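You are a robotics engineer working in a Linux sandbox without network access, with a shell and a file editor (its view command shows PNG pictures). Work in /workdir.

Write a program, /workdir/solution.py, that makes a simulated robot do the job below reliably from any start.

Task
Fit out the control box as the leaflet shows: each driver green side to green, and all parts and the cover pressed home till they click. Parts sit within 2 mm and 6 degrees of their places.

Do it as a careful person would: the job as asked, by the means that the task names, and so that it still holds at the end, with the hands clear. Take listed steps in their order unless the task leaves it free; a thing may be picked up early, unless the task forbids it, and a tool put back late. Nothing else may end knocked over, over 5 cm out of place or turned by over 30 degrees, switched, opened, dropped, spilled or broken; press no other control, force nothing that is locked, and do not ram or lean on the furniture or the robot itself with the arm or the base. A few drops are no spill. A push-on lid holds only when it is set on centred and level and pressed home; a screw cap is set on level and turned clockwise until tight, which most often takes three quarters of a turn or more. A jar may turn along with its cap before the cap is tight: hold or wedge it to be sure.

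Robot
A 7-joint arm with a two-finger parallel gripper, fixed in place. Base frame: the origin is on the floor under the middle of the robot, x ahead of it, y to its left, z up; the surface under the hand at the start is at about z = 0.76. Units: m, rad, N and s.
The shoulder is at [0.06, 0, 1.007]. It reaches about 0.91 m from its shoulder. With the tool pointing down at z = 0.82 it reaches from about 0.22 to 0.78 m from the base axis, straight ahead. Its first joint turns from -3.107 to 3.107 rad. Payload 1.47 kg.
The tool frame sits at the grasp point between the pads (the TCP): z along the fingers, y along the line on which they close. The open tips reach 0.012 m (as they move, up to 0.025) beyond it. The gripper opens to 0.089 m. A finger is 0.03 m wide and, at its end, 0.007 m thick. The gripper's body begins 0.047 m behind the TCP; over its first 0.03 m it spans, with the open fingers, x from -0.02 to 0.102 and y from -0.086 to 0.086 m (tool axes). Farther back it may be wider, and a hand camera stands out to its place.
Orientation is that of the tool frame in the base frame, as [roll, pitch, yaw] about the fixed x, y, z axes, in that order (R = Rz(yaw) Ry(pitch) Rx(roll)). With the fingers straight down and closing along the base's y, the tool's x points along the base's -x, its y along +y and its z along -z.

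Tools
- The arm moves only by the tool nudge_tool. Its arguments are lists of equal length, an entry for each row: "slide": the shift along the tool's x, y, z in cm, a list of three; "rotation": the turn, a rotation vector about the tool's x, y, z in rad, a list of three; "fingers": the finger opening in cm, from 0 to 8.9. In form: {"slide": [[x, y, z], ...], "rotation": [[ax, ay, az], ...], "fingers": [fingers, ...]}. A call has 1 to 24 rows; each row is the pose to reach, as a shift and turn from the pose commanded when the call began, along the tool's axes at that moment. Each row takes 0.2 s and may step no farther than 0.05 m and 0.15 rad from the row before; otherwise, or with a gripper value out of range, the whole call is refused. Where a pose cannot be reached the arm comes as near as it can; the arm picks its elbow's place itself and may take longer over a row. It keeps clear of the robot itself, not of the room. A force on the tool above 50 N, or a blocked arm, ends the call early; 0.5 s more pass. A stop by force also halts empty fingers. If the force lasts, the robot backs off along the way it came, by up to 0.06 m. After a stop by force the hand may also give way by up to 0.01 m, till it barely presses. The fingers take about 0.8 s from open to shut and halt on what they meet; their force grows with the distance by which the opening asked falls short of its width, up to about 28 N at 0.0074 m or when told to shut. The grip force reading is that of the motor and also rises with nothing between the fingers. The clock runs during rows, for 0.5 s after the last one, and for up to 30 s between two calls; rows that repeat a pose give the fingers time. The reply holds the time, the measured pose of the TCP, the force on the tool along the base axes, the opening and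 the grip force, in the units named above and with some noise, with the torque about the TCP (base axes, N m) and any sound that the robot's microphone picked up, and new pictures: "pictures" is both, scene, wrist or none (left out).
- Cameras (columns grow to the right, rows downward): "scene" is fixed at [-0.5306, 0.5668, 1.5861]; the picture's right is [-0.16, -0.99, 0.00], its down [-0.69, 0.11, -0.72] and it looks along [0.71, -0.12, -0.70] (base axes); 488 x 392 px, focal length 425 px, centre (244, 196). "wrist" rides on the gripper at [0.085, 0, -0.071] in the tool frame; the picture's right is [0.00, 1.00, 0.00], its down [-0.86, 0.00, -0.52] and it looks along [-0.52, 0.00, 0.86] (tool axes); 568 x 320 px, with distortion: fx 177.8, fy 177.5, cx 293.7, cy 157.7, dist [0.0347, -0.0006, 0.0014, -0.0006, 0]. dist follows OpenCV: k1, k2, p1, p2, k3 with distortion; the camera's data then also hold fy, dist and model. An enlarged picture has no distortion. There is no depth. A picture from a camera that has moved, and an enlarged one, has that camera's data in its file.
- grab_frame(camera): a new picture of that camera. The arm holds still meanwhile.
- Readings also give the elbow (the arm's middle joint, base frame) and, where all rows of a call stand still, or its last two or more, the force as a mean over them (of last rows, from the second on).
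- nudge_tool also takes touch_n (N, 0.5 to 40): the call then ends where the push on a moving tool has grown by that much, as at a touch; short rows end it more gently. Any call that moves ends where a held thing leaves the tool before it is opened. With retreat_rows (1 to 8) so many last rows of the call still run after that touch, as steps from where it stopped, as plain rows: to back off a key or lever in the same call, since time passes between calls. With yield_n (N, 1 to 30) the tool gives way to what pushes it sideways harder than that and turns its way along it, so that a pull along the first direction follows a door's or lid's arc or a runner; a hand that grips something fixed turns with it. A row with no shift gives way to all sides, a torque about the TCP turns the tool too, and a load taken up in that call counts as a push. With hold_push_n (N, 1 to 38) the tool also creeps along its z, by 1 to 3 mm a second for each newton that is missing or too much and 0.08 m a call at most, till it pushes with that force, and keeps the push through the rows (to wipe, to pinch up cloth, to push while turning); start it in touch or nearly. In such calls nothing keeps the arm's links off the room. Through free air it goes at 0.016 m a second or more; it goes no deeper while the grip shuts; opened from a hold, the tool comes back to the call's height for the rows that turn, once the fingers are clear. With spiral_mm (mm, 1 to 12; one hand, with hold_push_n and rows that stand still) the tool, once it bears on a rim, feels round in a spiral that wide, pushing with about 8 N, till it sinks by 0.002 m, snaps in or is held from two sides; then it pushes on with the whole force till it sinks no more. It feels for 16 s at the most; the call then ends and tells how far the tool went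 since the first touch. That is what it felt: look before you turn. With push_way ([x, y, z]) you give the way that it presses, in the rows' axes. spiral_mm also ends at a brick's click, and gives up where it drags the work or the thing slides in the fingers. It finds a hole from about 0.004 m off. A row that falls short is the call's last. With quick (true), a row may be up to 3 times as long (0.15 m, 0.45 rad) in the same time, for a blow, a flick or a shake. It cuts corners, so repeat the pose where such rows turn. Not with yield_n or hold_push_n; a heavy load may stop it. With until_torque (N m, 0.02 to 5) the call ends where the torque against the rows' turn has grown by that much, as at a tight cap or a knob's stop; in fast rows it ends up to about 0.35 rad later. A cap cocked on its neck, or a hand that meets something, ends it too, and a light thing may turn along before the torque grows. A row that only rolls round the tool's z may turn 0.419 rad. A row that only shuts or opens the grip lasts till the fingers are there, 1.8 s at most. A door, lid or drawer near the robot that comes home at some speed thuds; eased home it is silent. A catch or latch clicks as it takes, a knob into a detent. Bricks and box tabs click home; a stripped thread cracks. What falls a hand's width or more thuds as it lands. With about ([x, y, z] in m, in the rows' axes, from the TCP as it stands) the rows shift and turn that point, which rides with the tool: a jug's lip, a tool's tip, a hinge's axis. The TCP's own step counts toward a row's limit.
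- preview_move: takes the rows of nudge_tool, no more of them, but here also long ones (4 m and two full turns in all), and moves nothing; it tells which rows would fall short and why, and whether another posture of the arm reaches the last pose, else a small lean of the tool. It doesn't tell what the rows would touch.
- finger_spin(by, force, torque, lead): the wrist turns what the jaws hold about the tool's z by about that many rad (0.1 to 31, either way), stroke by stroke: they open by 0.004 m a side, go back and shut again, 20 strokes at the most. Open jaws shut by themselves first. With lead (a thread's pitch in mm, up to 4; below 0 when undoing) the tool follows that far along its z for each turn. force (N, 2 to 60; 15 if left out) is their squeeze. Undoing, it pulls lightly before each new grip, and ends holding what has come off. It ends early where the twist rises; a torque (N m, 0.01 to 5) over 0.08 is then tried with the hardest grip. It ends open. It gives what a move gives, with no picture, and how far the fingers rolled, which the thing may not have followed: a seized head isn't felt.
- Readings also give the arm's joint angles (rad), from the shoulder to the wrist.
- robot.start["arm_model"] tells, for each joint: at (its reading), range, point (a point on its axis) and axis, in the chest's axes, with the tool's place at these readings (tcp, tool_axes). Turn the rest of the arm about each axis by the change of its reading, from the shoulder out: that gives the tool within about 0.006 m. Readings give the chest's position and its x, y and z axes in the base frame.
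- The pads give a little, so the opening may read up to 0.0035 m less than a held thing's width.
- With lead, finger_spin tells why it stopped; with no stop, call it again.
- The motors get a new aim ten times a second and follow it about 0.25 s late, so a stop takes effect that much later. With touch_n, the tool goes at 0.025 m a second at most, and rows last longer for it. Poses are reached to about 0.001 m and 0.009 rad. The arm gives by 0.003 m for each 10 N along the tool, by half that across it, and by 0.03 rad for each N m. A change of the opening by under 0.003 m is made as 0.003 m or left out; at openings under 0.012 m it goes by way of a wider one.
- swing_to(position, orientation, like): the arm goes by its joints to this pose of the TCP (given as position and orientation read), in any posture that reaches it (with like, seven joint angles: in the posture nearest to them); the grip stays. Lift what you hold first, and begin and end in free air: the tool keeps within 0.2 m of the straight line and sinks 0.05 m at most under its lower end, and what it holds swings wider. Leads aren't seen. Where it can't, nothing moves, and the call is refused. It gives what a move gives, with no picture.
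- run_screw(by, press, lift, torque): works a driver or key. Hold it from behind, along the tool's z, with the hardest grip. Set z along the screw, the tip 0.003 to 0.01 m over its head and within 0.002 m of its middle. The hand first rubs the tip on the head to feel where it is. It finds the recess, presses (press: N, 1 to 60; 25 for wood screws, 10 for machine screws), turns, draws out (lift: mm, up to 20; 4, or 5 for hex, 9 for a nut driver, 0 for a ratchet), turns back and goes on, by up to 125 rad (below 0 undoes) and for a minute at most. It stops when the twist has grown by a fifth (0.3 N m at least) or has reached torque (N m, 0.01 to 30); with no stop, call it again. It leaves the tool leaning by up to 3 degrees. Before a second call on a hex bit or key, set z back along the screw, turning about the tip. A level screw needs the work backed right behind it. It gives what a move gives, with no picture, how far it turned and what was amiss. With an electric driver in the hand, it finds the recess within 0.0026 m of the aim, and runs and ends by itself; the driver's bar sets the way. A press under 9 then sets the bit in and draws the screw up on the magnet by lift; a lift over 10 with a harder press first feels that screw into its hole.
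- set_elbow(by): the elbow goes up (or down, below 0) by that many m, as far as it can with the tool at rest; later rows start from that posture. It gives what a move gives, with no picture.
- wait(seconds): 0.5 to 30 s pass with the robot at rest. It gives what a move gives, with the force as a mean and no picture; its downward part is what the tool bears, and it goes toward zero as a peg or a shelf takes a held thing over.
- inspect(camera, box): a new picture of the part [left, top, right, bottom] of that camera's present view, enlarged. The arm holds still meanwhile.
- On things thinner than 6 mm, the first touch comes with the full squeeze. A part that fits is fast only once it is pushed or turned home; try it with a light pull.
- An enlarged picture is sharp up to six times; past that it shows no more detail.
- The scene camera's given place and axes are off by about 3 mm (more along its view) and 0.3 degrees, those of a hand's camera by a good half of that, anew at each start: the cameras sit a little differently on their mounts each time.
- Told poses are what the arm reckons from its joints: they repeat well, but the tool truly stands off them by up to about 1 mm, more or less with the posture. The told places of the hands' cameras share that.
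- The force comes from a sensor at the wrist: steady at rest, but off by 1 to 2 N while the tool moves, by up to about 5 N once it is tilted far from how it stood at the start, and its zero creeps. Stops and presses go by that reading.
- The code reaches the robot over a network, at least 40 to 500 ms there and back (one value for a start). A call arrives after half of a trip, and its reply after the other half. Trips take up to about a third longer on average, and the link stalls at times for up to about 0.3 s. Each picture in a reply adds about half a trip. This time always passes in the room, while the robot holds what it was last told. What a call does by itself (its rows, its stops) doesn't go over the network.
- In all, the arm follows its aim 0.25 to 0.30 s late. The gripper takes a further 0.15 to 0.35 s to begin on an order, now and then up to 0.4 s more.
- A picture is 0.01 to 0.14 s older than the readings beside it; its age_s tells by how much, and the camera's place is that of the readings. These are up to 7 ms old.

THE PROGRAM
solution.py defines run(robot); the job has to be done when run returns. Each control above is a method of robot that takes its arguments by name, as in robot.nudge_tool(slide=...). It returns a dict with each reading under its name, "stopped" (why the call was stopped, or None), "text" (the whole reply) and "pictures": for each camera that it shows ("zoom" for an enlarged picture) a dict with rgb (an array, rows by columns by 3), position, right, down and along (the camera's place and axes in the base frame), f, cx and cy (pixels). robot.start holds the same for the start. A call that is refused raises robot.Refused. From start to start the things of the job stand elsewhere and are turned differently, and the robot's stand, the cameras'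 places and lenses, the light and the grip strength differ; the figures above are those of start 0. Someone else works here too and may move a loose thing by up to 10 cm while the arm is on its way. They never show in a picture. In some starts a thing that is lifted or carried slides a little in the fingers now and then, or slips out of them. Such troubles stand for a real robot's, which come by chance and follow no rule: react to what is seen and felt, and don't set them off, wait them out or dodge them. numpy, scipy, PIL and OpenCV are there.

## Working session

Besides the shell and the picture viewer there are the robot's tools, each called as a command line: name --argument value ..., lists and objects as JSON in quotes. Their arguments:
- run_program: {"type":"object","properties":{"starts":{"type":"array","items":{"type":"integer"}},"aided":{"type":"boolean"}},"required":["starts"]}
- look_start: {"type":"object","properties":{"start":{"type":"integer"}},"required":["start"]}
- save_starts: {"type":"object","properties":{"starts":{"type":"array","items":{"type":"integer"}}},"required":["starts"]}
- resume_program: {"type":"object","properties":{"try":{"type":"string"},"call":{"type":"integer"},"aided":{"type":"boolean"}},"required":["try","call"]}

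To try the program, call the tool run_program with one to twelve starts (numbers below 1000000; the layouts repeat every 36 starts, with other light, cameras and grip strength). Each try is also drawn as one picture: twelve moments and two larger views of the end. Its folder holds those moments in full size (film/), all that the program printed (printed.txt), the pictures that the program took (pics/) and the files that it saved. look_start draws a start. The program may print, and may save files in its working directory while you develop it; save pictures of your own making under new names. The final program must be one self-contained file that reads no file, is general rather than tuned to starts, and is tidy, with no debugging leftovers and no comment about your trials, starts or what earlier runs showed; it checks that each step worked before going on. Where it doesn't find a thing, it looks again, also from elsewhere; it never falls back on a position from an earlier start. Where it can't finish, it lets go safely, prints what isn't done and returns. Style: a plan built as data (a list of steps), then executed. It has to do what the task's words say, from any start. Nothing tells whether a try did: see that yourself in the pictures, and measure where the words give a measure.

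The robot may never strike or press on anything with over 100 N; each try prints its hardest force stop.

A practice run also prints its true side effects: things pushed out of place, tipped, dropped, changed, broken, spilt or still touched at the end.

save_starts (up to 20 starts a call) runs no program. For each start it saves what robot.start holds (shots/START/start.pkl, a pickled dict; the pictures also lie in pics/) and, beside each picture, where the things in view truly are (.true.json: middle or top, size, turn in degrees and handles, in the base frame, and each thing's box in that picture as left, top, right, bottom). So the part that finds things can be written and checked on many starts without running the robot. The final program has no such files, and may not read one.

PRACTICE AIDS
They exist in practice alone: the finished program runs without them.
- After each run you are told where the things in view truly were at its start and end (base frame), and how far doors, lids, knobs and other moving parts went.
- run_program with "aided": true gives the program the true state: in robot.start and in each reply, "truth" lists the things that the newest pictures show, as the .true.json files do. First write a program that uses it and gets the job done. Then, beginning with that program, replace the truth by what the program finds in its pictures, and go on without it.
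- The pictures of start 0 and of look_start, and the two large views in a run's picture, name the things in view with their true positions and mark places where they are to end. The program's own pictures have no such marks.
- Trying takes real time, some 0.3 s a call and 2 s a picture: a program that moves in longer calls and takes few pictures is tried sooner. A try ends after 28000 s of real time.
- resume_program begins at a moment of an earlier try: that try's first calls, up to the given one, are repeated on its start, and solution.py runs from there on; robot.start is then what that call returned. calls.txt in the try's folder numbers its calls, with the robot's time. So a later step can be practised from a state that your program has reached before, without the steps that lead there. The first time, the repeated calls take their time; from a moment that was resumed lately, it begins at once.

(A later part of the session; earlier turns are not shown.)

```bash
cd /workdir && cat src/f_hand.py
```

```text
# ---------------------------------------------------------------- handling

SIDE_TILT = 1.38
Grasp = namedtuple("Grasp", "tool opening width cheeks")


def grip_axes(across, lean=0.0):
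    """Tool axes that close along a direction and point down, but for a lean about that direction."""
    down = unit(across * across[2] - Z)
    axes = np.eye(4)
    axes[:3, :3] = np.array([np.cross(across, down), across, down]).T
    return axes @ turn(-lean * Y)


def tilted_pose(corner, yaw, tilt=SIDE_TILT):
    """The hand tilted, or on its side, with the lower corner of the fingertips at a point."""
    return tool_at(corner, tool_axes(yaw, tilt), TIP - 15 * X)


def coverage(tool, cheeks):
    """The share of the worse covered of two faces that lies between the fingers."""
    x, _, z = carry(inverse(tool), cheeks).transpose(2, 0, 1)
    return (np.clip(15 - np.abs(x), 0, 1) * np.clip(TIP[2] - z, 0, 1)).mean(1).min()


class Hand:
    """Finding loose parts, gripping them, turning them upright and setting them down."""

    def __init__(self, arm, room):
        self.arm, self.room = arm, room
        self.stage = None
        self.grasp = None
        self.held = None
        self.tare = 0.0
        self.stuck = 0
        self.start_afresh()

    def start_afresh(self):
        """Forget the part that was handled last."""
        self.last_seen = None
        self.fresh = []
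        self.failed = []
        self.shoved = 0
        self.room.doubted = []

    # ------------------------------------------------------------ finding

    def examine(self, part, near, expected):
        """How surely the part lies near a point, and its pose."""
        room = self.room
        views, near = room.close_look(part.colour, near)
        if not views:
            return 0, None
        for shape in (BOX, TRAY):
            if shape.distance(carry(inverse(room.poses[shape]), [near]))[0] < 15:
                room.refit(shape, views)
        seat = room.poses[BOX] @ part.seat
        if gap(near, seat[:3, 3]) < 20:
            expected = [shift(rise * Z) @ seat for rise in (0, 2.7, PIN)]
            for view in views:
                view.others = room.parts() + [(BOX, room.poses[BOX])]
        score, pose = find_pose(part.shape, views, near, room.things(), expected)
        self.fresh = [room.remember(view, [(part.shape, pose)]) for view in views]
        if any(np.linalg.norm(pose[:3, 3] - seat[:3, 3]) < 8 for _, seat in room.parts()):
            return 0, None
        return score * (0.4 + 0.6 * max(share_of_colour(part.shape, pose, v, part.colour) for v in views)), pose

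    def places(self, colour):
        """Places to look for a part: where it was, around there, and then all over the bench."""
        room = self.room
        for place in room.sightings(colour)[:3] if self.last_seen is None else [self.last_seen]:
            yield place
            if self.last_seen is not None or not room.doubts(place):
                with suppress(NoRoom):
                    yield from room.sightings(colour, place)[:2]
        self.last_seen = None
        for stations, depths, count in (((-60, 230), (170,), 2), ((320, 60, -220, -460), (170, 410), 6)):
            room.survey(stations, depths)
            for _ in range(count):
                yield from room.sightings(colour)[:1]

    def find(self, part, expected=()):
        """The pose of a loose part."""
        for place in self.places(part.colour):
            self.room.emptied.append(place)
            for sure in (0.28, 0.23):
                try:
                    score, pose = self.examine(part, place, expected)
                except NoRoom:
                    score, pose = 0, shift(place)
                if score > sure:
                    self.last_seen = carry(pose, part.shape.middle)
                    return pose
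                if pose is not None:
                    self.room.doubted.append(place)
                if score < 0.17:
                    break
        raise Trouble(f"the {part.name} is nowhere to be seen")

    # ------------------------------------------------------------ gripping

    def finger_risk(self, tools, openings):
        """For each pose, how likely the fingers are to come down on something, the more so if the like has failed."""
        fingers = np.array([carry(tool, finger_points(opening)) for tool, opening in zip(tools, openings)])
        ground, wary = self.room.relief(fingers.mean((0, 1))), 1 + 2 * len(self.failed)
        hits = [(fingers[..., 2] < ground(fingers, margin)).sum(1) for margin in (1, 2, 3)]
        alike = sum(np.exp(-(np.linalg.norm((tools - tool)[:, :3] @ [*point, 1], axis=1) / spread) ** 2)
                    for tool, (point, spread) in product(self.failed, ((TIP, 6), (CAMERA, 50))))
        return (2 * hits[0] + wary * (0.5 * np.minimum(hits[1], 3) + 0.15 * np.minimum(hits[2], 3)) + 2.5 * alike
                + 0.6 * self.room.doubt(fingers, self.fresh or self.room.views, 1.5))

    def choose(self, options):
        """The best of some (grasp, cost) pairs, and its cost with all risks."""
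        options = [option for option in options if self.arm.strain(option[0].tool) < 100]
        if not options:
            return None, np.inf
        grasps, costs = zip(*options)
        tools = np.array([grasp.tool for grasp in grasps])
        costs = costs + self.finger_risk(tools, [grasp.opening for grasp in grasps])
        best = self.room.best(tools, costs)
        return grasps[best], costs[best] + self.room.body_risk([tools[best]])[0]

    def close_on(self, grasp, shape, pose, overshoot=0.0, anyhow=False):
        """Come straight down from just above a grasp and shut the fingers, if need be on whatever sides they meet."""
        arm = self.arm
        arm.grip(grasp.opening)
        self.tare = arm.force[2]
        if arm.feel(shift(-overshoot * Z) @ grasp.tool):
            arm.rise(0.3)
        if arm.pose[2, 3] - grasp.tool[2, 3] > 2.5 and coverage(arm.pose, grasp.cheeks) < 0.3:
            raise Trouble("the fingers came down on something")
        arm.grip(0)
        self.grasp = grasp._replace(width=max(arm.width + 0.5, 4.5)) if anyhow else grasp
        self.check_hold()
        self.held = inverse(arm.pose) @ pose
        self.held[1, 3] -= carry(inverse(arm.pose), grasp.cheeks)[..., 1].mean()
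        spans = [np.linspace(lo, hi, 2 + int((hi - lo) / 35)) for lo, hi in zip(shape.lo.min(0), shape.hi.max(0))]
        self.room.carried, self.room.load = shape, carry(self.held, lattice(*spans))

    def check_hold(self):
        if abs(self.arm.width - self.grasp.width + 0.5) > 2:
            raise Trouble("the fingers don't hold it as they should")

    def take_from_above(self, grasp, shape, pose, overshoot=0.0, anyhow=False):
        if grasp is None:
            raise Trouble("the fingers have no room")
        self.failed.append(grasp.tool)
        self.room.travel(shift(32 * Z) @ grasp.tool)
        self.close_on(grasp, shape, pose, overshoot, anyhow)

    def lift_alone(self):
        """Lift a part a little, and make sure by the weight that nothing else comes with it."""
        arm, start = self.arm, self.arm.aim
        arm.rise(14)
        arm.grip(0)
        self.check_hold()
        if self.tare - arm.force[2] > 0.6:
            arm.feel(start)
            self.let_go()
            raise Trouble("the fingers caught hold of something else")
        self.failed.pop()

    def top_grasps(self, part, pose):
        """Ways to take a lying part from above, squarely or not, with their costs."""
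        shape, ground = part.shape, self.room.relief(pose[:3, 3])
        corners = carry(pose, shape.corners)
        spare = np.clip(0.075 * np.ptp(corners[:, 2]), 0.6, 2)
        for axis, swing, margin in product(range(3), np.arange(-2, 3) * 0.35, (5, 2.5)):
            across, cheeks = carry(turn(swing * Z), pose[:3, axis]), carry(pose, shape.cheeks(axis))
            if abs(across[2]) > 0.65:
                continue
            if abs(across[2]) < 0.04:
                across = unit(across * [1, 1, 0])
            extent, middle = corners @ across, cheeks.mean((0, 1))
            middle += across * ((extent.min() + extent.max()) / 2 - middle @ across)
            opening, down = np.ptp(extent) + 2 * margin, grip_axes(across)[:3, 2]
            swept = swept_points(opening)
            for lean, slide in product(np.arange(-5, 6) * 0.15, np.arange(-4, 5) * 4):
                axes = grip_axes(across, lean)
                tool = tool_at(middle + slide * unit(axes[:3, 0] * [1, 1, 0]), axes)
                points = carry(tool, swept)
                tool = shift(down * ((points[:, 2] - ground(points)).min() - spare) / -down[2]) @ tool
                covered = coverage(tool, cheeks)
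                cost = ((1, 0, 3)[axis] + 5 * abs(swing) + 3 * abs(lean) + 2.5 - margin / 2 + abs(slide) / 12
                        + np.interp(covered, (0.15, 0.35, 1), (9, 4, 0)))
                if covered > 0.15:
                    for flip in FLIPS:
                        yield Grasp(tool @ flip, opening, np.ptp(extent), cheeks), cost

    def pushes(self, body, ground):
        """The best few shifts, with their costs, that take some points to where there is room and reach."""
        room, middle = self.room, body.mean(0)
        pushes = np.array([length * level(a) for length in (15, 30, 55, 85) for a in np.arange(24) * np.pi / 12])
        ways = np.concatenate([body + share * pushes[:, None] for share in (0.25, 0.5, 0.75, 1)], 1)
        ends = middle + pushes
        around = ends[:, None] + [radius * level(a) for radius in (8, 16, 24) for a in np.arange(12) * np.pi / 6]
        views = self.fresh + room.views[-1:]
        cramped = [room.body_risk([tool_at(end, tool_axes(yaw)) for end in ends]) for yaw in np.arange(4) * np.pi / 2]
        costs = (40 * (ways[..., 2] + 1.5 < ground(ways)).mean(1) + 40 * room.doubt(ways, views, 1.5) / ways.shape[1]
                 + 12 * (np.abs(ground(around) - ground(ends)[:, None]) > 1).mean(1)
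                 + 0.2 * room.doubt(around, views, 1.5) + 0.5 * np.mean(cramped, 0)
                 + np.maximum(45 - room.depth(ends), 0) + np.linalg.norm(pushes, axis=1) / 30
                 + [max(gap(end, self.arm.shoulder) - 710, 0) / 10 for end in ends])
        return [(pushes[k], costs[k]) for k in costs.argsort()[:40]]

    def shoves(self, part, pose):
        """Ways to push a part along with the fingertips, as (cost, tool, opening, push)."""
        corners, ground = carry(pose, part.shape.corners), self.room.relief(pose[:3, 3])
        body = carry(pose, part.shape.edge_points[::len(part.shape.edge_points) // 40])
        stances = [*product([np.pi], (0, 0.3, 0.5, 0.75)), (0, 0), (0, -0.3), *product((1.57, -1.57), (-0.3, 0, 0.4))]
        for (push, cost), (spin, tilt), opening in product(self.pushes(body, ground), stances, (0, 9)):
            course = turn(heading(push) * Z)
            points, thing = carry(tool_axes(spin, tilt), swept_points(opening)), corners @ course[:3, :3]
            low = points[points[:, 2] < points[:, 2].min() + np.ptp(thing[:, 2]) + 1]
            rear = thing[thing[:, 0] < thing[:, 0].mean(), 2].max()
            for aside in (0, 4, -4):
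                place = [thing[:, 0].min() - 2.5 - low[:, 0].max(), thing[:, 1].mean() + aside - low[:, 1].mean(), 0]
                way = np.concatenate([carry(course, points + place) + share * push for share in np.linspace(0, 1, 6)])
                place[2] = (ground(way) - way[:, 2]).max() + 0.8
                overlap = rear - place[2] - points[:, 2].min()
                if overlap > 1.5:
                    yield (cost + 8 / overlap + 2 * abs(tilt) + abs(aside) / 3 + (opening == 0) * gap(push, 0) / 40,
                           course @ shift(place) @ tool_axes(spin, tilt), opening, push + 2.5 * unit(push))

    def shove(self, part, pose):
        """Push a part that is hard to grip into the open, or nearer; gives the pose that it should have then."""
        arm, room = self.arm, self.room
        self.shoved += 1
        options = [option for option in self.shoves(part, pose) if arm.strain(option[1]) < 100]
        if not options:
            return pose
        costs, tools, openings, pushes = zip(*options)
        ends = [shift(push) @ tool for push, tool in zip(pushes, tools)]
        best = room.best(tools, costs + self.finger_risk(np.array(tools), openings) + room.body_risk(ends))
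        _, tool, opening, push = options[best]
        self.failed.append(tool)
        room.travel(shift(32 * Z) @ tool)
        arm.grip(opening)
        if arm.feel(tool):
            arm.rise(0.5)
        if carry(arm.pose, finger_points(opening))[:, 2].min() > carry(pose, part.shape.corners)[:, 2].max() - 1.5:
            raise Trouble("the hand came down on something")
        self.failed.pop()
        start = arm.aim
        arm.follow(glide(start, shift(push) @ start, pace=4), touch_n=4)
        pose = shift((arm.pose - start)[:3, 3] - 2.5 * unit(push)) @ pose
        self.last_seen = carry(pose, part.shape.middle)
        arm.move(shift(-3 * unit(push)) @ arm.aim)
        arm.rise(30)
        arm.grip(32)
        return pose

    def seat_cost(self, tool):
        """The cost of working at a socket so: the camera should have the box in view, the fingers room."""
        room = self.room
        box, fingers = room.poses[BOX], carry(tool, finger_points(20))
        outward = np.clip(carry(inverse(box), tool[:3, 3])[0] / 15, -3, 3) * (tool[:3, 0] @ box[:3, 0])
        cramped = sum(shape.distance(carry(inverse(pose), fingers)).min() < 3 for shape, pose in room.parts())
        return outward + 20 * cramped

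    def upright_grasps(self, part, pose):
        """Ways to take a standing part by its ends so that it can be put on its socket."""
        seat = self.room.poses[BOX] @ part.seat
        cheeks, width = carry(pose, part.shape.cheeks(1)), np.ptp(part.shape.corners[:, 1])
        for sign, lean in product((1, -1), (0, -0.08, 0.08)):
            grip = tool_at(Z * (0.8 + 15 * abs(lean)), grip_axes(sign * Y, lean))
            cost = self.arm.strain(seat @ grip) + self.room.body_risk([seat @ grip])[0] + self.seat_cost(seat @ grip)
            yield Grasp(pose @ grip, width + 10, width, cheeks), cost + 20 * abs(lean)

    # ------------------------------------------------------------ turning upright

    def overhang(self, spot, way):
        """How far the block on the hand's back hangs past the bench's edge in a grip from the side."""
        inward, along, _ = way @ self.room.edge[:3, :3]
        return 116 * inward - 17 * abs(along) - self.room.depth(spot)

    def choose_stage(self):
        """A clear spot at the front edge, with x along the way that the hand points to grip from the side."""
        arm, room = self.arm, self.room
        stages, poses, costs = [], [], []
        for along, depth, slant in product(range(-700, 700, 20), (50, 62, 74, 86), np.arange(-6, 7) * 0.15):
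            stage = room.edge @ shift([depth, along, 0]) @ turn(slant * Z)
            spot, yaw = stage[:3, 3], heading(stage[:3, 0])
            across, reach = abs(wrap(yaw - heading(spot - arm.shoulder))), gap(spot, arm.shoulder)
            if across > 1 and 430 < reach < 703 and self.overhang(spot, stage[:3, 0]) > 8:
                stages.append(stage)
                poses.append(tilted_pose(spot, yaw))
                costs.append(2 * abs(across - 1.15) + 2 * abs(slant) + reach / 300 + 100 / depth)
        rings = [radius * level(a) + height * Z for a in np.arange(20) * np.pi / 10
                 for radius, height in ((20, 4), (40, 4), (65, 30), (90, 62), (120, 75), (120, 150))]
        around = np.array([carry(stage, rings) for stage in stages])
        self.stage = stages[room.best(poses, costs + room.risk(around, room.views, 8))]

    def side_axes(self, pose):
        """The level axis of a part to grip it across, and the way to come at it, its top first."""
        axis = 1 if abs(pose[2, 1]) < abs(pose[2, 0]) + 0.3 else 0
        way = unit(np.cross(pose[:3, axis], Z))
        return axis, way * (-1 if way @ (pose[:3, 2] - 0.3 * self.stage[:3, 0]) > 0 else 1)

    def on_stage(self, pose):
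        axis, way = self.side_axes(pose)
        return (gap(pose[:3, 3], self.stage[:3, 3]) < 22 and self.overhang(pose[:3, 3], way) > 1
                and way @ self.stage[:3, 0] > 0.96 and abs(pose[2, axis]) < 0.12)

    def take_from_side(self, part, pose):
        """Grip a part on the stage with the hand on its side, and bring the hand upright."""
        shape = part.shape
        axis, way = self.side_axes(pose)
        cheeks, width = carry(pose, shape.cheeks(axis)), np.ptp(shape.corners[:, axis])
        corner = pose[:3, 3] + 10 * way
        if abs(pose[2, 2]) < 0.7:
            # Where the plane through the part at the height of its bite meets the bench.
            corner = carry(pose, part.bite * Z)
            corner += way * (way @ pose[:3, 2]) * pose[2, 2] * (corner[2] - BENCH)
        corner[2] = BENCH + 0.6
        grasp = Grasp(tilted_pose(corner, heading(way)), width + 12, width, cheeks)
        self.failed.append(grasp.tool)
        self.room.travel(tool_at(corner + 55 * Z, tool_axes(heading(way))))
        self.room.sink(shift(32 * Z) @ grasp.tool)
        self.close_on(grasp, shape, pose, 2.5)
        self.straighten()
        self.check_hold()
        self.failed.pop()

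    def straighten(self):
        """Lift the hand a little and bring the fingers to point down."""
        arm = self.arm
        arm.rise(14)
        arm.move(tool_at(arm.tip + 2 * Z, tool_axes(heading(arm.pose[:3, 1]) + np.pi / 2)))
        arm.lift_elbow()

    def set_down(self, part, goals):
        """Put the held part down in the best of some (pose, cost) pairs, and give that pose."""
        arm, shape = self.arm, part.shape
        poses, costs, tools = [], [], []
        for (goal, cost), rock in product(goals, np.arange(-3, 4) * 0.07):
            pose = turn_about(goal[:3, 3], rock * (goal @ inverse(self.held))[:3, 1]) @ goal
            tool = pose @ inverse(self.held)
            fingers = carry(tool, finger_points(arm.width))[:, 2].min()
            tools.append(shift(Z * (BENCH - min(fingers, shape.lowest(pose)))) @ tool)
            poses.append(goal)
            costs.append(cost + 10 * abs(rock) + 0.8 * max(shape.lowest(pose) - fingers + 1, 0))
        best = self.room.best(tools, costs)
        self.room.travel(shift(16 * Z) @ tools[best])
        arm.feel(shift(-3 * Z) @ tools[best])
        self.let_go()
        return poses[best]

    def let_go(self):
        """Open the fingers, note where the thing now is, and rise clear of it."""
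        arm, room = self.arm, self.room
        arm.grip(self.grasp.width + 9)
        pose = arm.pose @ self.held
        self.last_seen = carry(pose, room.carried.middle)
        if room.carried in room.poses:
            room.poses[room.carried] = pose
        room.carried, room.load = None, NOTHING
        arm.rise(35)

    def lay_on_stage(self, part, pose):
        """Set the held part down so that its top faces the hand that will come from the side."""
        rest = part.shape.settled(pose)
        rest = shift((self.stage[:3, 3] - rest[:3, 3]) * [1, 1, 0]) @ rest
        swing = heading(self.stage[:3, 0]) - heading(self.side_axes(rest)[1])
        return self.set_down(part, [(turn_about(rest[:3, 3], swing * Z) @ rest, 0)])

    def stand_on_stage(self, part):
        """Set the held part down as it now hangs, turned whichever way suits the hand."""
        rest = part.shape.settled(self.arm.pose @ self.held)
        rest = shift((self.stage[:3, 3] + 10 * self.room.edge[:3, 0] - rest[:3, 3]) * [1, 1, 0]) @ rest
        return self.set_down(part, [(turn_about(rest[:3, 3], swing * Z) @ rest, abs(swing))
                                    for swing in np.arange(-4, 5) * 0.4])

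    def bring_to_stage(self, part, pose):
        """Carry a lying part to the stage, or else first shove it into the open; gives its new pose."""
        grasp, cost = self.choose(self.top_grasps(part, pose))
        if cost > 9 + 3 * self.shoved:
            return self.shove(part, pose)
        thin = np.ptp(carry(pose, part.shape.corners)[:, 2]) < 8
        self.take_from_above(grasp, part.shape, pose, 2.5 * thin, anyhow=True)
        self.lift_alone()
        return self.lay_on_stage(part, pose)

    def take_upright(self, part, pose):
        """Handle a loose part until it hangs in the fingers with its pins down."""
        for _ in range(8):
            grasp, cost = self.choose(self.upright_grasps(part, pose) if pose[2, 2] > 0.97 else [])
            if cost < 20:
                self.take_from_above(grasp, part.shape, pose)
                self.lift_alone()
                return
            if self.on_stage(pose):
                self.take_from_side(part, pose)
                if not part.keyed and self.held[2, 2] < -0.9 and abs(self.held[1, 1]) > 0.9:
                    return
                expected = self.stand_on_stage(part)
            else:
                expected = self.bring_to_stage(part, pose)
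            pose = self.find(part, [expected])
        raise Trouble(f"the {part.name} won't stay upright")

    def see_held(self, shape):
        """Measure where a part sits in the fingers, in which it may have slid; gives the camera's place."""
        arm = self.arm
        pose, fingers = arm.pose @ self.held, (fingers_shape(self.grasp.width), arm.pose)
        view = arm.look(carry(pose, shape.middle), 22 + 1.6 * shape.radius, [fingers])
        results = []
        for slide, rock in product((0, -1.5, 1.5, 3, 5, 7, 9), (0, -0.12, 0.12)):
            start = shift(-slide * Z) @ pose @ turn(rock * Y)
            found = fit(shape, start, [view], (2.5, 1.8, 1.2, 0.8, 0.5), (1.5, 1, 1.5, 0.02, 0.1, 0.02))
            results.append((support(shape, found, [view]) - 0.03 * bool(slide or rock) - 0.004 * slide, found))
        self.held = inverse(arm.pose) @ max(results, key=lambda result: result[0])[1]
        return view.eye

    # ------------------------------------------------------------ after a mishap

    def put_aside(self):
        """Lower a held part onto the stage, the cover where it stood; if that keeps failing, lower it just here."""
        arm, room = self.arm, self.room
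        goal = tool_at(self.stage[:3, 3] + 10 * room.edge[:3, 0], axes_of(arm.pose))
        if room.carried in room.poses:
            goal = room.poses[room.carried] @ inverse(self.held)
        self.stuck += 1
        if self.stuck > 3:
            goal = shift(Z * (BENCH - carry(arm.pose, room.load)[:, 2].min())) @ arm.pose
        else:
            arm.rise(15)
            room.travel(shift(35 * Z) @ goal)
        arm.feel(shift(-2 * Z) @ goal)
        self.stuck = 0

    def recover(self):
        """Get the hand upright, empty and clear."""
        arm, room = self.arm, self.room
        if tilt_of(arm.pose) > 0.9:
            self.straighten()
        if room.carried:
            arm.grip(arm.opening)
            arm.grip(arm.opening)
        if room.carried and arm.width > 1.5:
            if room.stale and room.carried not in room.poses:
                room.overview()
                self.choose_stage()
            self.put_aside()
        if room.carried:
            self.let_go()
            self.last_seen[2] = BENCH + 8
        else:
            arm.grip(max(arm.width + 9, 30) if arm.opening == 0 else arm.opening)
            arm.rise(40)
```

```bash
cd /workdir && cat src/e_room.py
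```

```text
# ---------------------------------------------------------------- the bench and what is on it

def bench_grid(edge, pitch, height, depths):
    """Points on the stretch of bench where the things of the job may lie."""
    return carry(edge, sheet(np.arange(*depths, pitch), np.arange(-800, 800, pitch), height))


class Room:
    """What is known of the bench, and how to move over it without touching anything."""

    def __init__(self, arm):
        self.arm = arm
        self.edge = None
        self.poses = {}
        self.clamps = []
        self.fitted = []
        self.views = []
        self.details = []
        self.emptied = []
        self.doubted = []
        self.carried, self.load = None, NOTHING
        self.stale = False

    def parts(self):
        """The parts in the box, as (shape, pose) pairs."""
        return [(part.shape, self.poses[BOX] @ part.seat) for part in self.fitted]

    def things(self):
        return [thing for thing in self.poses.items() if thing[0] is not self.carried] + self.parts()

    def relief(self, middle):
        """A function for the height of what stands under points near a place, or within a margin of them."""
        heights = surface(self.things(), (middle + square(241, 1)).reshape(-1, 3)).reshape(241, 241)
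        grown = [cv2.dilate(heights, np.ones((size, size))) for size in (1, 3, 5, 7)]

        def ground(points, margin=1):
            cells = np.clip(points - middle + 120.5, 0, 240).astype(int)
            return grown[margin][cells[..., 0], cells[..., 1]]
        return ground

    def refit(self, shape, views):
        """Make a big thing's pose better with close pictures of a piece of it."""
        poses = self.poses[shape], fit(shape, self.poses[shape], views, (3, 2, 1.5, 1), (2, 2, 0.01, 1e-4, 1e-4, 0.02))
        self.poses[shape] = max(poses, key=lambda pose: support(shape, pose, views, 1))

    def remember(self, view, more=()):
        """Note which of a picture's rays end on the bench or on a known thing."""
        view.clear = cv2.erode(cv2.medianBlur(view.colour("ground"), 3), np.ones((2, 2)))
        for shape, pose in [*self.things(), *more]:
            if shape is not TRAY:
                view.clear = np.maximum(view.clear, view.outline(shape, pose))
        view.clear[int(max(view.centre[1] + PALM_SLOPE * view.focal, 0)):] = 0
        return view

    def doubt(self, points, views, margin):
        """For each row of points, how many were never seen to be clear."""
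        height = np.maximum(points[..., 2:] - BENCH - margin, 0)
        clear = (self.depth(points) < 12) | (height[..., 0] > 290)
        for view, share in product(views, (0, 0.5, 1)):
            column = points * [1, 1, 0] + Z * (BENCH + share * height)
            clear = np.maximum(clear, view.sample(view.clear, column))
        return np.clip(1.6 - 2 * clear, 0, 1).sum(1)

    def risk(self, points, views, margin):
        """For each row of points, how many are in doubt or come near a known thing."""
        flat = points.reshape(-1, 3)
        near = np.zeros(len(flat))
        for shape, pose in self.things() + self.clamps:
            local = carry(inverse(pose), flat)
            close = np.linalg.norm(local - shape.middle, axis=1) < shape.radius + margin
            near[close] = np.maximum(near[close], np.clip(1.5 - 1.5 * shape.distance(local[close]) / margin, 0, 2))
        return 2 * near.reshape(points.shape[:2]).sum(1) + self.doubt(points, views, margin)

    def depth(self, points):
        """How far the points lie behind the bench's front edge."""
        return carry(inverse(self.edge), points)[..., 0]

    def body_risk(self, poses, extra=NOTHING):
        points = np.r_[BODY_POINTS, self.load, extra]
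        return 2 * self.risk(np.array([carry(pose, points) for pose in poses]), self.views, 8)

    def best(self, poses, costs, extra=NOTHING):
        """The index of the pose that is easiest to reach and least likely to touch anything."""
        strains = np.array([self.arm.strain(pose) for pose in poses])
        if strains.min() > 100:
            raise NoRoom("out of reach")
        return (costs + np.where(strains > 100, np.inf, strains) + self.body_risk(poses, extra)).argmin()

    def aloft(self, pose, height, leeway, upright):
        """The pose raised to a height and shifted toward a lane behind the edge; if asked, with the fingers down."""
        tip = carry(pose, TIP)
        tip += Z * max(BENCH + height - tip[2], 0) + np.clip(125 - self.depth(tip), *leeway) * self.edge[:3, 0]
        return tool_at(tip, turn(upright * turn_onto(pose[:3, 2], -Z)) @ axes_of(pose))

    def route(self, up, over, spin, back, early, extra):
        """A way from one raised pose to another that climbs only where it must, and the cost of its climbing.

        It bends by `back` toward the robot, and makes the share `early` of its turn in its first half.
        """
        blend = [up] + glide(up, over, spin)
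        middle = (carry(up, TIP) + carry(over, TIP)) / 2 - back * self.edge[:3, 0]
        via = tool_at(middle, axes_of(blend[int(early * (len(blend) - 1))]))
        first = wrap(heading(via[:3, 1]) - heading(up[:3, 1]) - early * spin) + early * spin
        way, lifts = [up] + glide(up, via, first) + glide(via, over, spin - first), np.arange(0, 280, 25)
        table = [[self.arm.within_reach(shift(lift * Z) @ pose) for lift in lifts] for pose in way]
        levels = np.array([(self.body_risk(row, extra) + lifts / 80).argmin() if risk > 0.3 else 0
                           for row, risk in zip(table, self.body_risk([row[0] for row in table], extra))])
        apart = np.abs(np.arange(len(way)) - np.arange(len(way))[:, None])
        levels = (levels - np.maximum(apart - 1, 0)).max(1)
        return [row[k] for row, k in zip(table, levels)], lifts[levels].mean() / (20 if self.carried else 50)

    def sink(self, goal):
        """Come down to the goal warily, since somebody may have put a thing there."""
        tilting = abs(tilt_of(goal) - tilt_of(self.arm.pose)) > 0.2
        if self.arm.follow(glide(self.arm.aim, goal, pace=10), touch_n=12 if tilting else 6):
            self.stale = True
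            self.arm.rise(20)
            raise Trouble("something is in the way")

    def travel(self, goal):
        """Go to the goal by the lowest way that is clear; a load is kept over the bench, in case it slips."""
        arm = self.arm
        arm.untangle()
        extra = lattice([-16, 16], np.array([-1, 1]) * (arm.width / 2 + 10), [TIP[2] + 6])
        hang = carry(goal, TIP)[2] - carry(goal, np.r_[extra, self.load])[:, 2].min()
        far, spin = gap(arm.tip, carry(goal, TIP)) > 70, arm.spin_to(goal)
        height = hang + (14 if not far else 40 if self.carried else 70)
        # Turning while the hand leans much can turn the wrist over.
        hazard = 6 * max(tilt_of(arm.pose) - 0.3, tilt_of(goal) - 0.3, 0) * min(abs(spin) + far, 1.5)
        leeways = {(0, 0): 0, (0, 75): -1.5, (-80, 75): -1.2, (-160, 75): -1} if far and self.carried else {(0, 0): 0}
        ways = product((0,) if self.carried else (0, 120), (0.5, 0, 1), leeways, {0, hazard > 0.3})
        least = np.inf
        for cost, (back, early, leeway, upright) in sorted(
                (0.02 * w[0] + 0.3 * (w[1] != 0.5) + leeways[w[2]] - hazard * w[3], w) for w in ways):
            if cost < least - 0.2:
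                ends = [self.aloft(pose, height, leeway, upright) for pose in (arm.aim, goal)]
                way, climb = self.route(*ends, spin, back, early, extra)
                up, over = (tool_at(carry(way[k], TIP), axes_of(pose)) for k, pose in ((0, arm.aim), (-1, goal)))
                way = glide(arm.aim, up, pace=20) + glide(up, way[0]) + way[1:-1] + glide(way[-1], over)
                descent = glide(over, goal, pace=20)
                twist = max(abs(arm.wrist(pose)[1]) for pose in way)
                cost += climb + self.body_risk(way + descent, extra).sum() + 10 * max(twist - 2.9, 0)
                if cost < least:
                    least, chosen = cost, way + [pose for pose in descent if carry(pose, TIP)[2] > BENCH + hang + 60]
        if chosen[-1][2, 3] - goal[2, 3] < 8:
            arm.follow(chosen + glide(chosen[-1], goal, pace=20))
        else:
            arm.follow(chosen)
            self.sink(goal)

    def stand_over(self, point, offsets, yaw=None, spins=np.arange(-4, 5) / 2, tilt=0.0, unlike=None):
        """Go to where a point lies at one of some offsets in the tool's frame, to see it unlike from another eye."""
        bearing = heading(point - self.arm.shoulder)
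        yaw = bearing if yaw is None else yaw
        poses, costs = [], []
        for offset, spin, lean, rise in product(offsets, spins, (0, 0.15, 0.3, 0.45, 0.6), (0, 40, 90)):
            axes = turn(-lean * level(bearing + np.pi / 2)) @ tool_axes(yaw + spin, tilt)
            poses.append(tool_at(point, axes, offset + Z * rise))
            costs.append(abs(spin) + 2 * lean + rise / 20)
            if unlike is not None:
                apart = np.linalg.norm(unit(carry(poses[-1], CAMERA) - point) - unit(unlike - point))
                costs[-1] += 20 * max(0.5 - apart, 0)
        fingers = finger_points(self.arm.width)[::4]
        pose = poses[self.best(poses, costs, fingers)]
        if self.body_risk([pose], fingers)[0] > 10:
            raise NoRoom("the hand has no room to look")
        self.travel(pose)

    # ------------------------------------------------------------ the big things

    def make_out(self, view):
        """Find the bench's front edge and, roughly, the big things in a wide picture; tells whether it shows them."""
        edge, contrast = front_edge(view)
        grid, found = bench_grid(edge, 4, 0, (40, 330)), {}
        for shape in (BOX, COVER, TRAY):
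            poses = [fit(shape, pose, [view], (8, 6, 4, 3), FLAT) for pose in standing_poses(shape, view, grid, 5)]
            found[shape] = max(poses, key=lambda p: support(shape, p, [view], 3) + colour_score(shape, p, view) / 5e4)
        if contrast < 0.1 or support(BOX, found[BOX], [view], 3) < 0.1:
            return False
        if self.fitted and found[BOX][:3, 0] @ self.poses[BOX][:3, 0] < 0:
            found[BOX] = found[BOX] @ FLIPS[1]
        grid = bench_grid(edge, 4, 28, (100, 520))
        teal = cv2.blur(view.sample(view.evidence("teal"), grid), (27, 25))
        self.clamps = [(CLAMP, shift(grid[p] - 28 * Z) @ axes_of(edge)) for p in peaks(teal, 30, 1) if teal[p] > 0.2]
        self.poses, self.edge = found, edge
        self.views = [self.remember(view)]
        return True

    def overview(self):
        """Look at the bench from high above, if need be from several sides."""
        arm = self.arm
        arm.untangle()
        for bearing in (0, 0.6, -0.6):
            arm.rise_to(300)
            goal = tool_at(590 * level(bearing) + Z * (BENCH + 520), tool_axes(bearing, 0.4), CAMERA)
            arm.follow(glide(arm.aim, goal, arm.spin_to(goal)))
            arm.lift_elbow()
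            arm.set_gain()
            if self.make_out(arm.look()):
                return
        raise Trouble("the control box is nowhere to be seen")

    def measure_box(self):
        """Fit the box from three sides, which also tells how the camera sits on the hand."""
        arm, middle = self.arm, carry(self.poses[BOX], BOX.middle)
        views = []
        for spin, tilt in ((0.9, 0), (0, 0.3), (-0.9, 0)):
            self.stand_over(middle, [(35, 0, 115)], heading(middle) + spin, (0, -0.3, 0.3, -0.6, 0.6), tilt)
            views.append(arm.look(middle, 165, self.parts()))
            self.views.append(self.remember(arm.look()))
        pose, mount = calibrate(BOX, self.poses[BOX], views)
        if min(support(BOX, pose, [view], 1) for view in views) < 0.2:
            raise Trouble("the box is not where it was seen")
        self.poses[BOX], arm.mount = pose, mount
        for view in self.views + self.details:
            view.pose = view.told @ mount
        trays = [fit(TRAY, self.poses[TRAY] @ flip, self.details, (5, 3, 2, 1.5), FLAT) for flip in FLIPS]
        self.poses[TRAY] = max(trays, key=lambda tray: support(TRAY, tray, self.details, 1.5))

    def locate(self, shape):
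        """Find the box or the cover anew, since somebody may have moved it."""
        arm, near = self.arm, self.poses[shape][:3, 3] * [1, 1, 0] + Z * BENCH
        aside = np.array([60, 0, 30]) * (self.carried is COVER)
        self.stand_over(near, [aside + (45, 0, 250)])
        view = arm.look(near, 380)
        poses = [shift(near) @ turn(heading(self.poses[shape][:3, 0]) * Z)]
        poses += standing_poses(shape, view, near + square(64, 4), 2)
        poses = [fit(shape, pose, [view], (6, 4, 3, 2), FLAT) for pose in poses]
        pose = max(poses, key=lambda p: colour_score(shape, p, view))
        middle, views = carry(pose, shape.middle), []
        self.poses[shape] = pose
        for offset in ((70, 0, 130), (0, 30, 140)):
            self.stand_over(middle, [aside + offset])
            views.append(arm.look(middle, 200, self.parts() * (shape is BOX)))
        poses = [fit(shape, pose, views, (4, 3, 2, 1.5, 1), FLAT)]
        if shape is COVER and min(gap(place, self.poses[BOX][:3, 3]) for place in (near, middle)) < 160:
            poses += perched_poses(views, middle)
        self.poses[shape] = max(poses, key=lambda p: support(shape, p, views, 1.5))
        if support(shape, self.poses[shape], views, 1.5) < 0.15:
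            self.stale = True
            raise Trouble("the box or its cover is not where it was seen")
        return self.poses[shape]

    # ------------------------------------------------------------ the loose parts

    def scan(self, spot):
        """Two pictures from above that show the bench from front to back around a spot."""
        self.stand_over(spot, [(-20, 0, 345)], heading(self.edge[:3, 0]), (0,), 0.2)
        self.keep(self.arm.look())
        return [self.arm.look(spot + way * self.edge[:3, 0], 230, self.parts()) for way in (-85, 85)]

    def keep(self, view):
        """Add a wide picture to the first few and the last few."""
        self.views = self.views[:6] + self.views[6:][-3:] + [self.remember(view)]

    def survey(self, stations=(-60, 230), depths=(170,)):
        """Scan the bench at stations along its edge, counted from the box, and at depths behind the edge."""
        along = carry(inverse(self.edge), self.poses[BOX][:3, 3])[1]
        self.emptied, self.details = [], []
        for depth, station in product(depths, stations):
            spot = carry(self.edge, [depth, along + station, 0])
            if gap(spot, self.arm.shoulder) < 950:
                with suppress(NoRoom):
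                    self.details += self.scan(spot)

    def doubts(self, place):
        """How often something near this place has proved not to be the part that was sought."""
        return sum(gap(place, other) < 30 for other in self.doubted)

    def patches(self, colour, views, grid):
        """Patches of a colour as (score, place) pairs, with less weight on those that proved to be something else."""
        found = []
        for view in views:
            for score, place in spots(view, colour, grid):
                rise = surface(self.things(), place[None])[0] + 8 - place[2]
                place = place + (view.eye - place) * rise / (view.eye[2] - place[2])
                found.append((score * 0.3 ** self.doubts(place), place))
        return found

    def sightings(self, colour, near=None):
        """Where a colour shows, the likeliest first: in the survey, or else in a new scan around a point."""
        if near is None:
            found = [(score * np.interp(self.depth(place), (280, 360), (1, 0.4)), place)
                     for score, place in self.patches(colour, self.details, bench_grid(self.edge, 2, 8, (0, 560)))
                     if all(gap(place, other) > 16 for other in self.emptied)]
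        else:
            spot = near * [1, 1, 0] + Z * BENCH
            found = self.patches(colour, self.scan(spot), spot + 8 * Z + square(160, 2))
            found = [(score / (50 + gap(place, near)), place) for score, place in found]
        places = []
        for _, place in sorted(found, key=lambda spot: -spot[0]):
            if gap(place, self.arm.shoulder) < 880 and all(gap(place, other) > 16 for other in places):
                places.append(place)
        return places

    def close_look(self, colour, near):
        """Two close pictures of a part that should lie near a point, and the point made better."""
        arm = self.arm
        self.stand_over(near, [(60, 0, 100)], heading(near - arm.shoulder) + 1.3 * np.sin(2 * self.doubts(near)))
        self.keep(arm.look())
        found = self.patches(colour, [arm.look(near, 120, self.parts())], near + square(50, 2))
        if not found:
            return None, near
        near = max(found, key=lambda spot: spot[0] / (15 + gap(spot[1], near)))[1]
        first = arm.look(near, 80, self.parts())
        offsets = [(-10, 30, 100), (-10, -30, 100), (45, 85, 95), (45, -85, 95)]
        self.stand_over(near, offsets, heading(arm.pose[:3, 0]), (0, -0.4, 0.4), unlike=first.eye)
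        return [first, arm.look(near, 80, self.parts())], near
```

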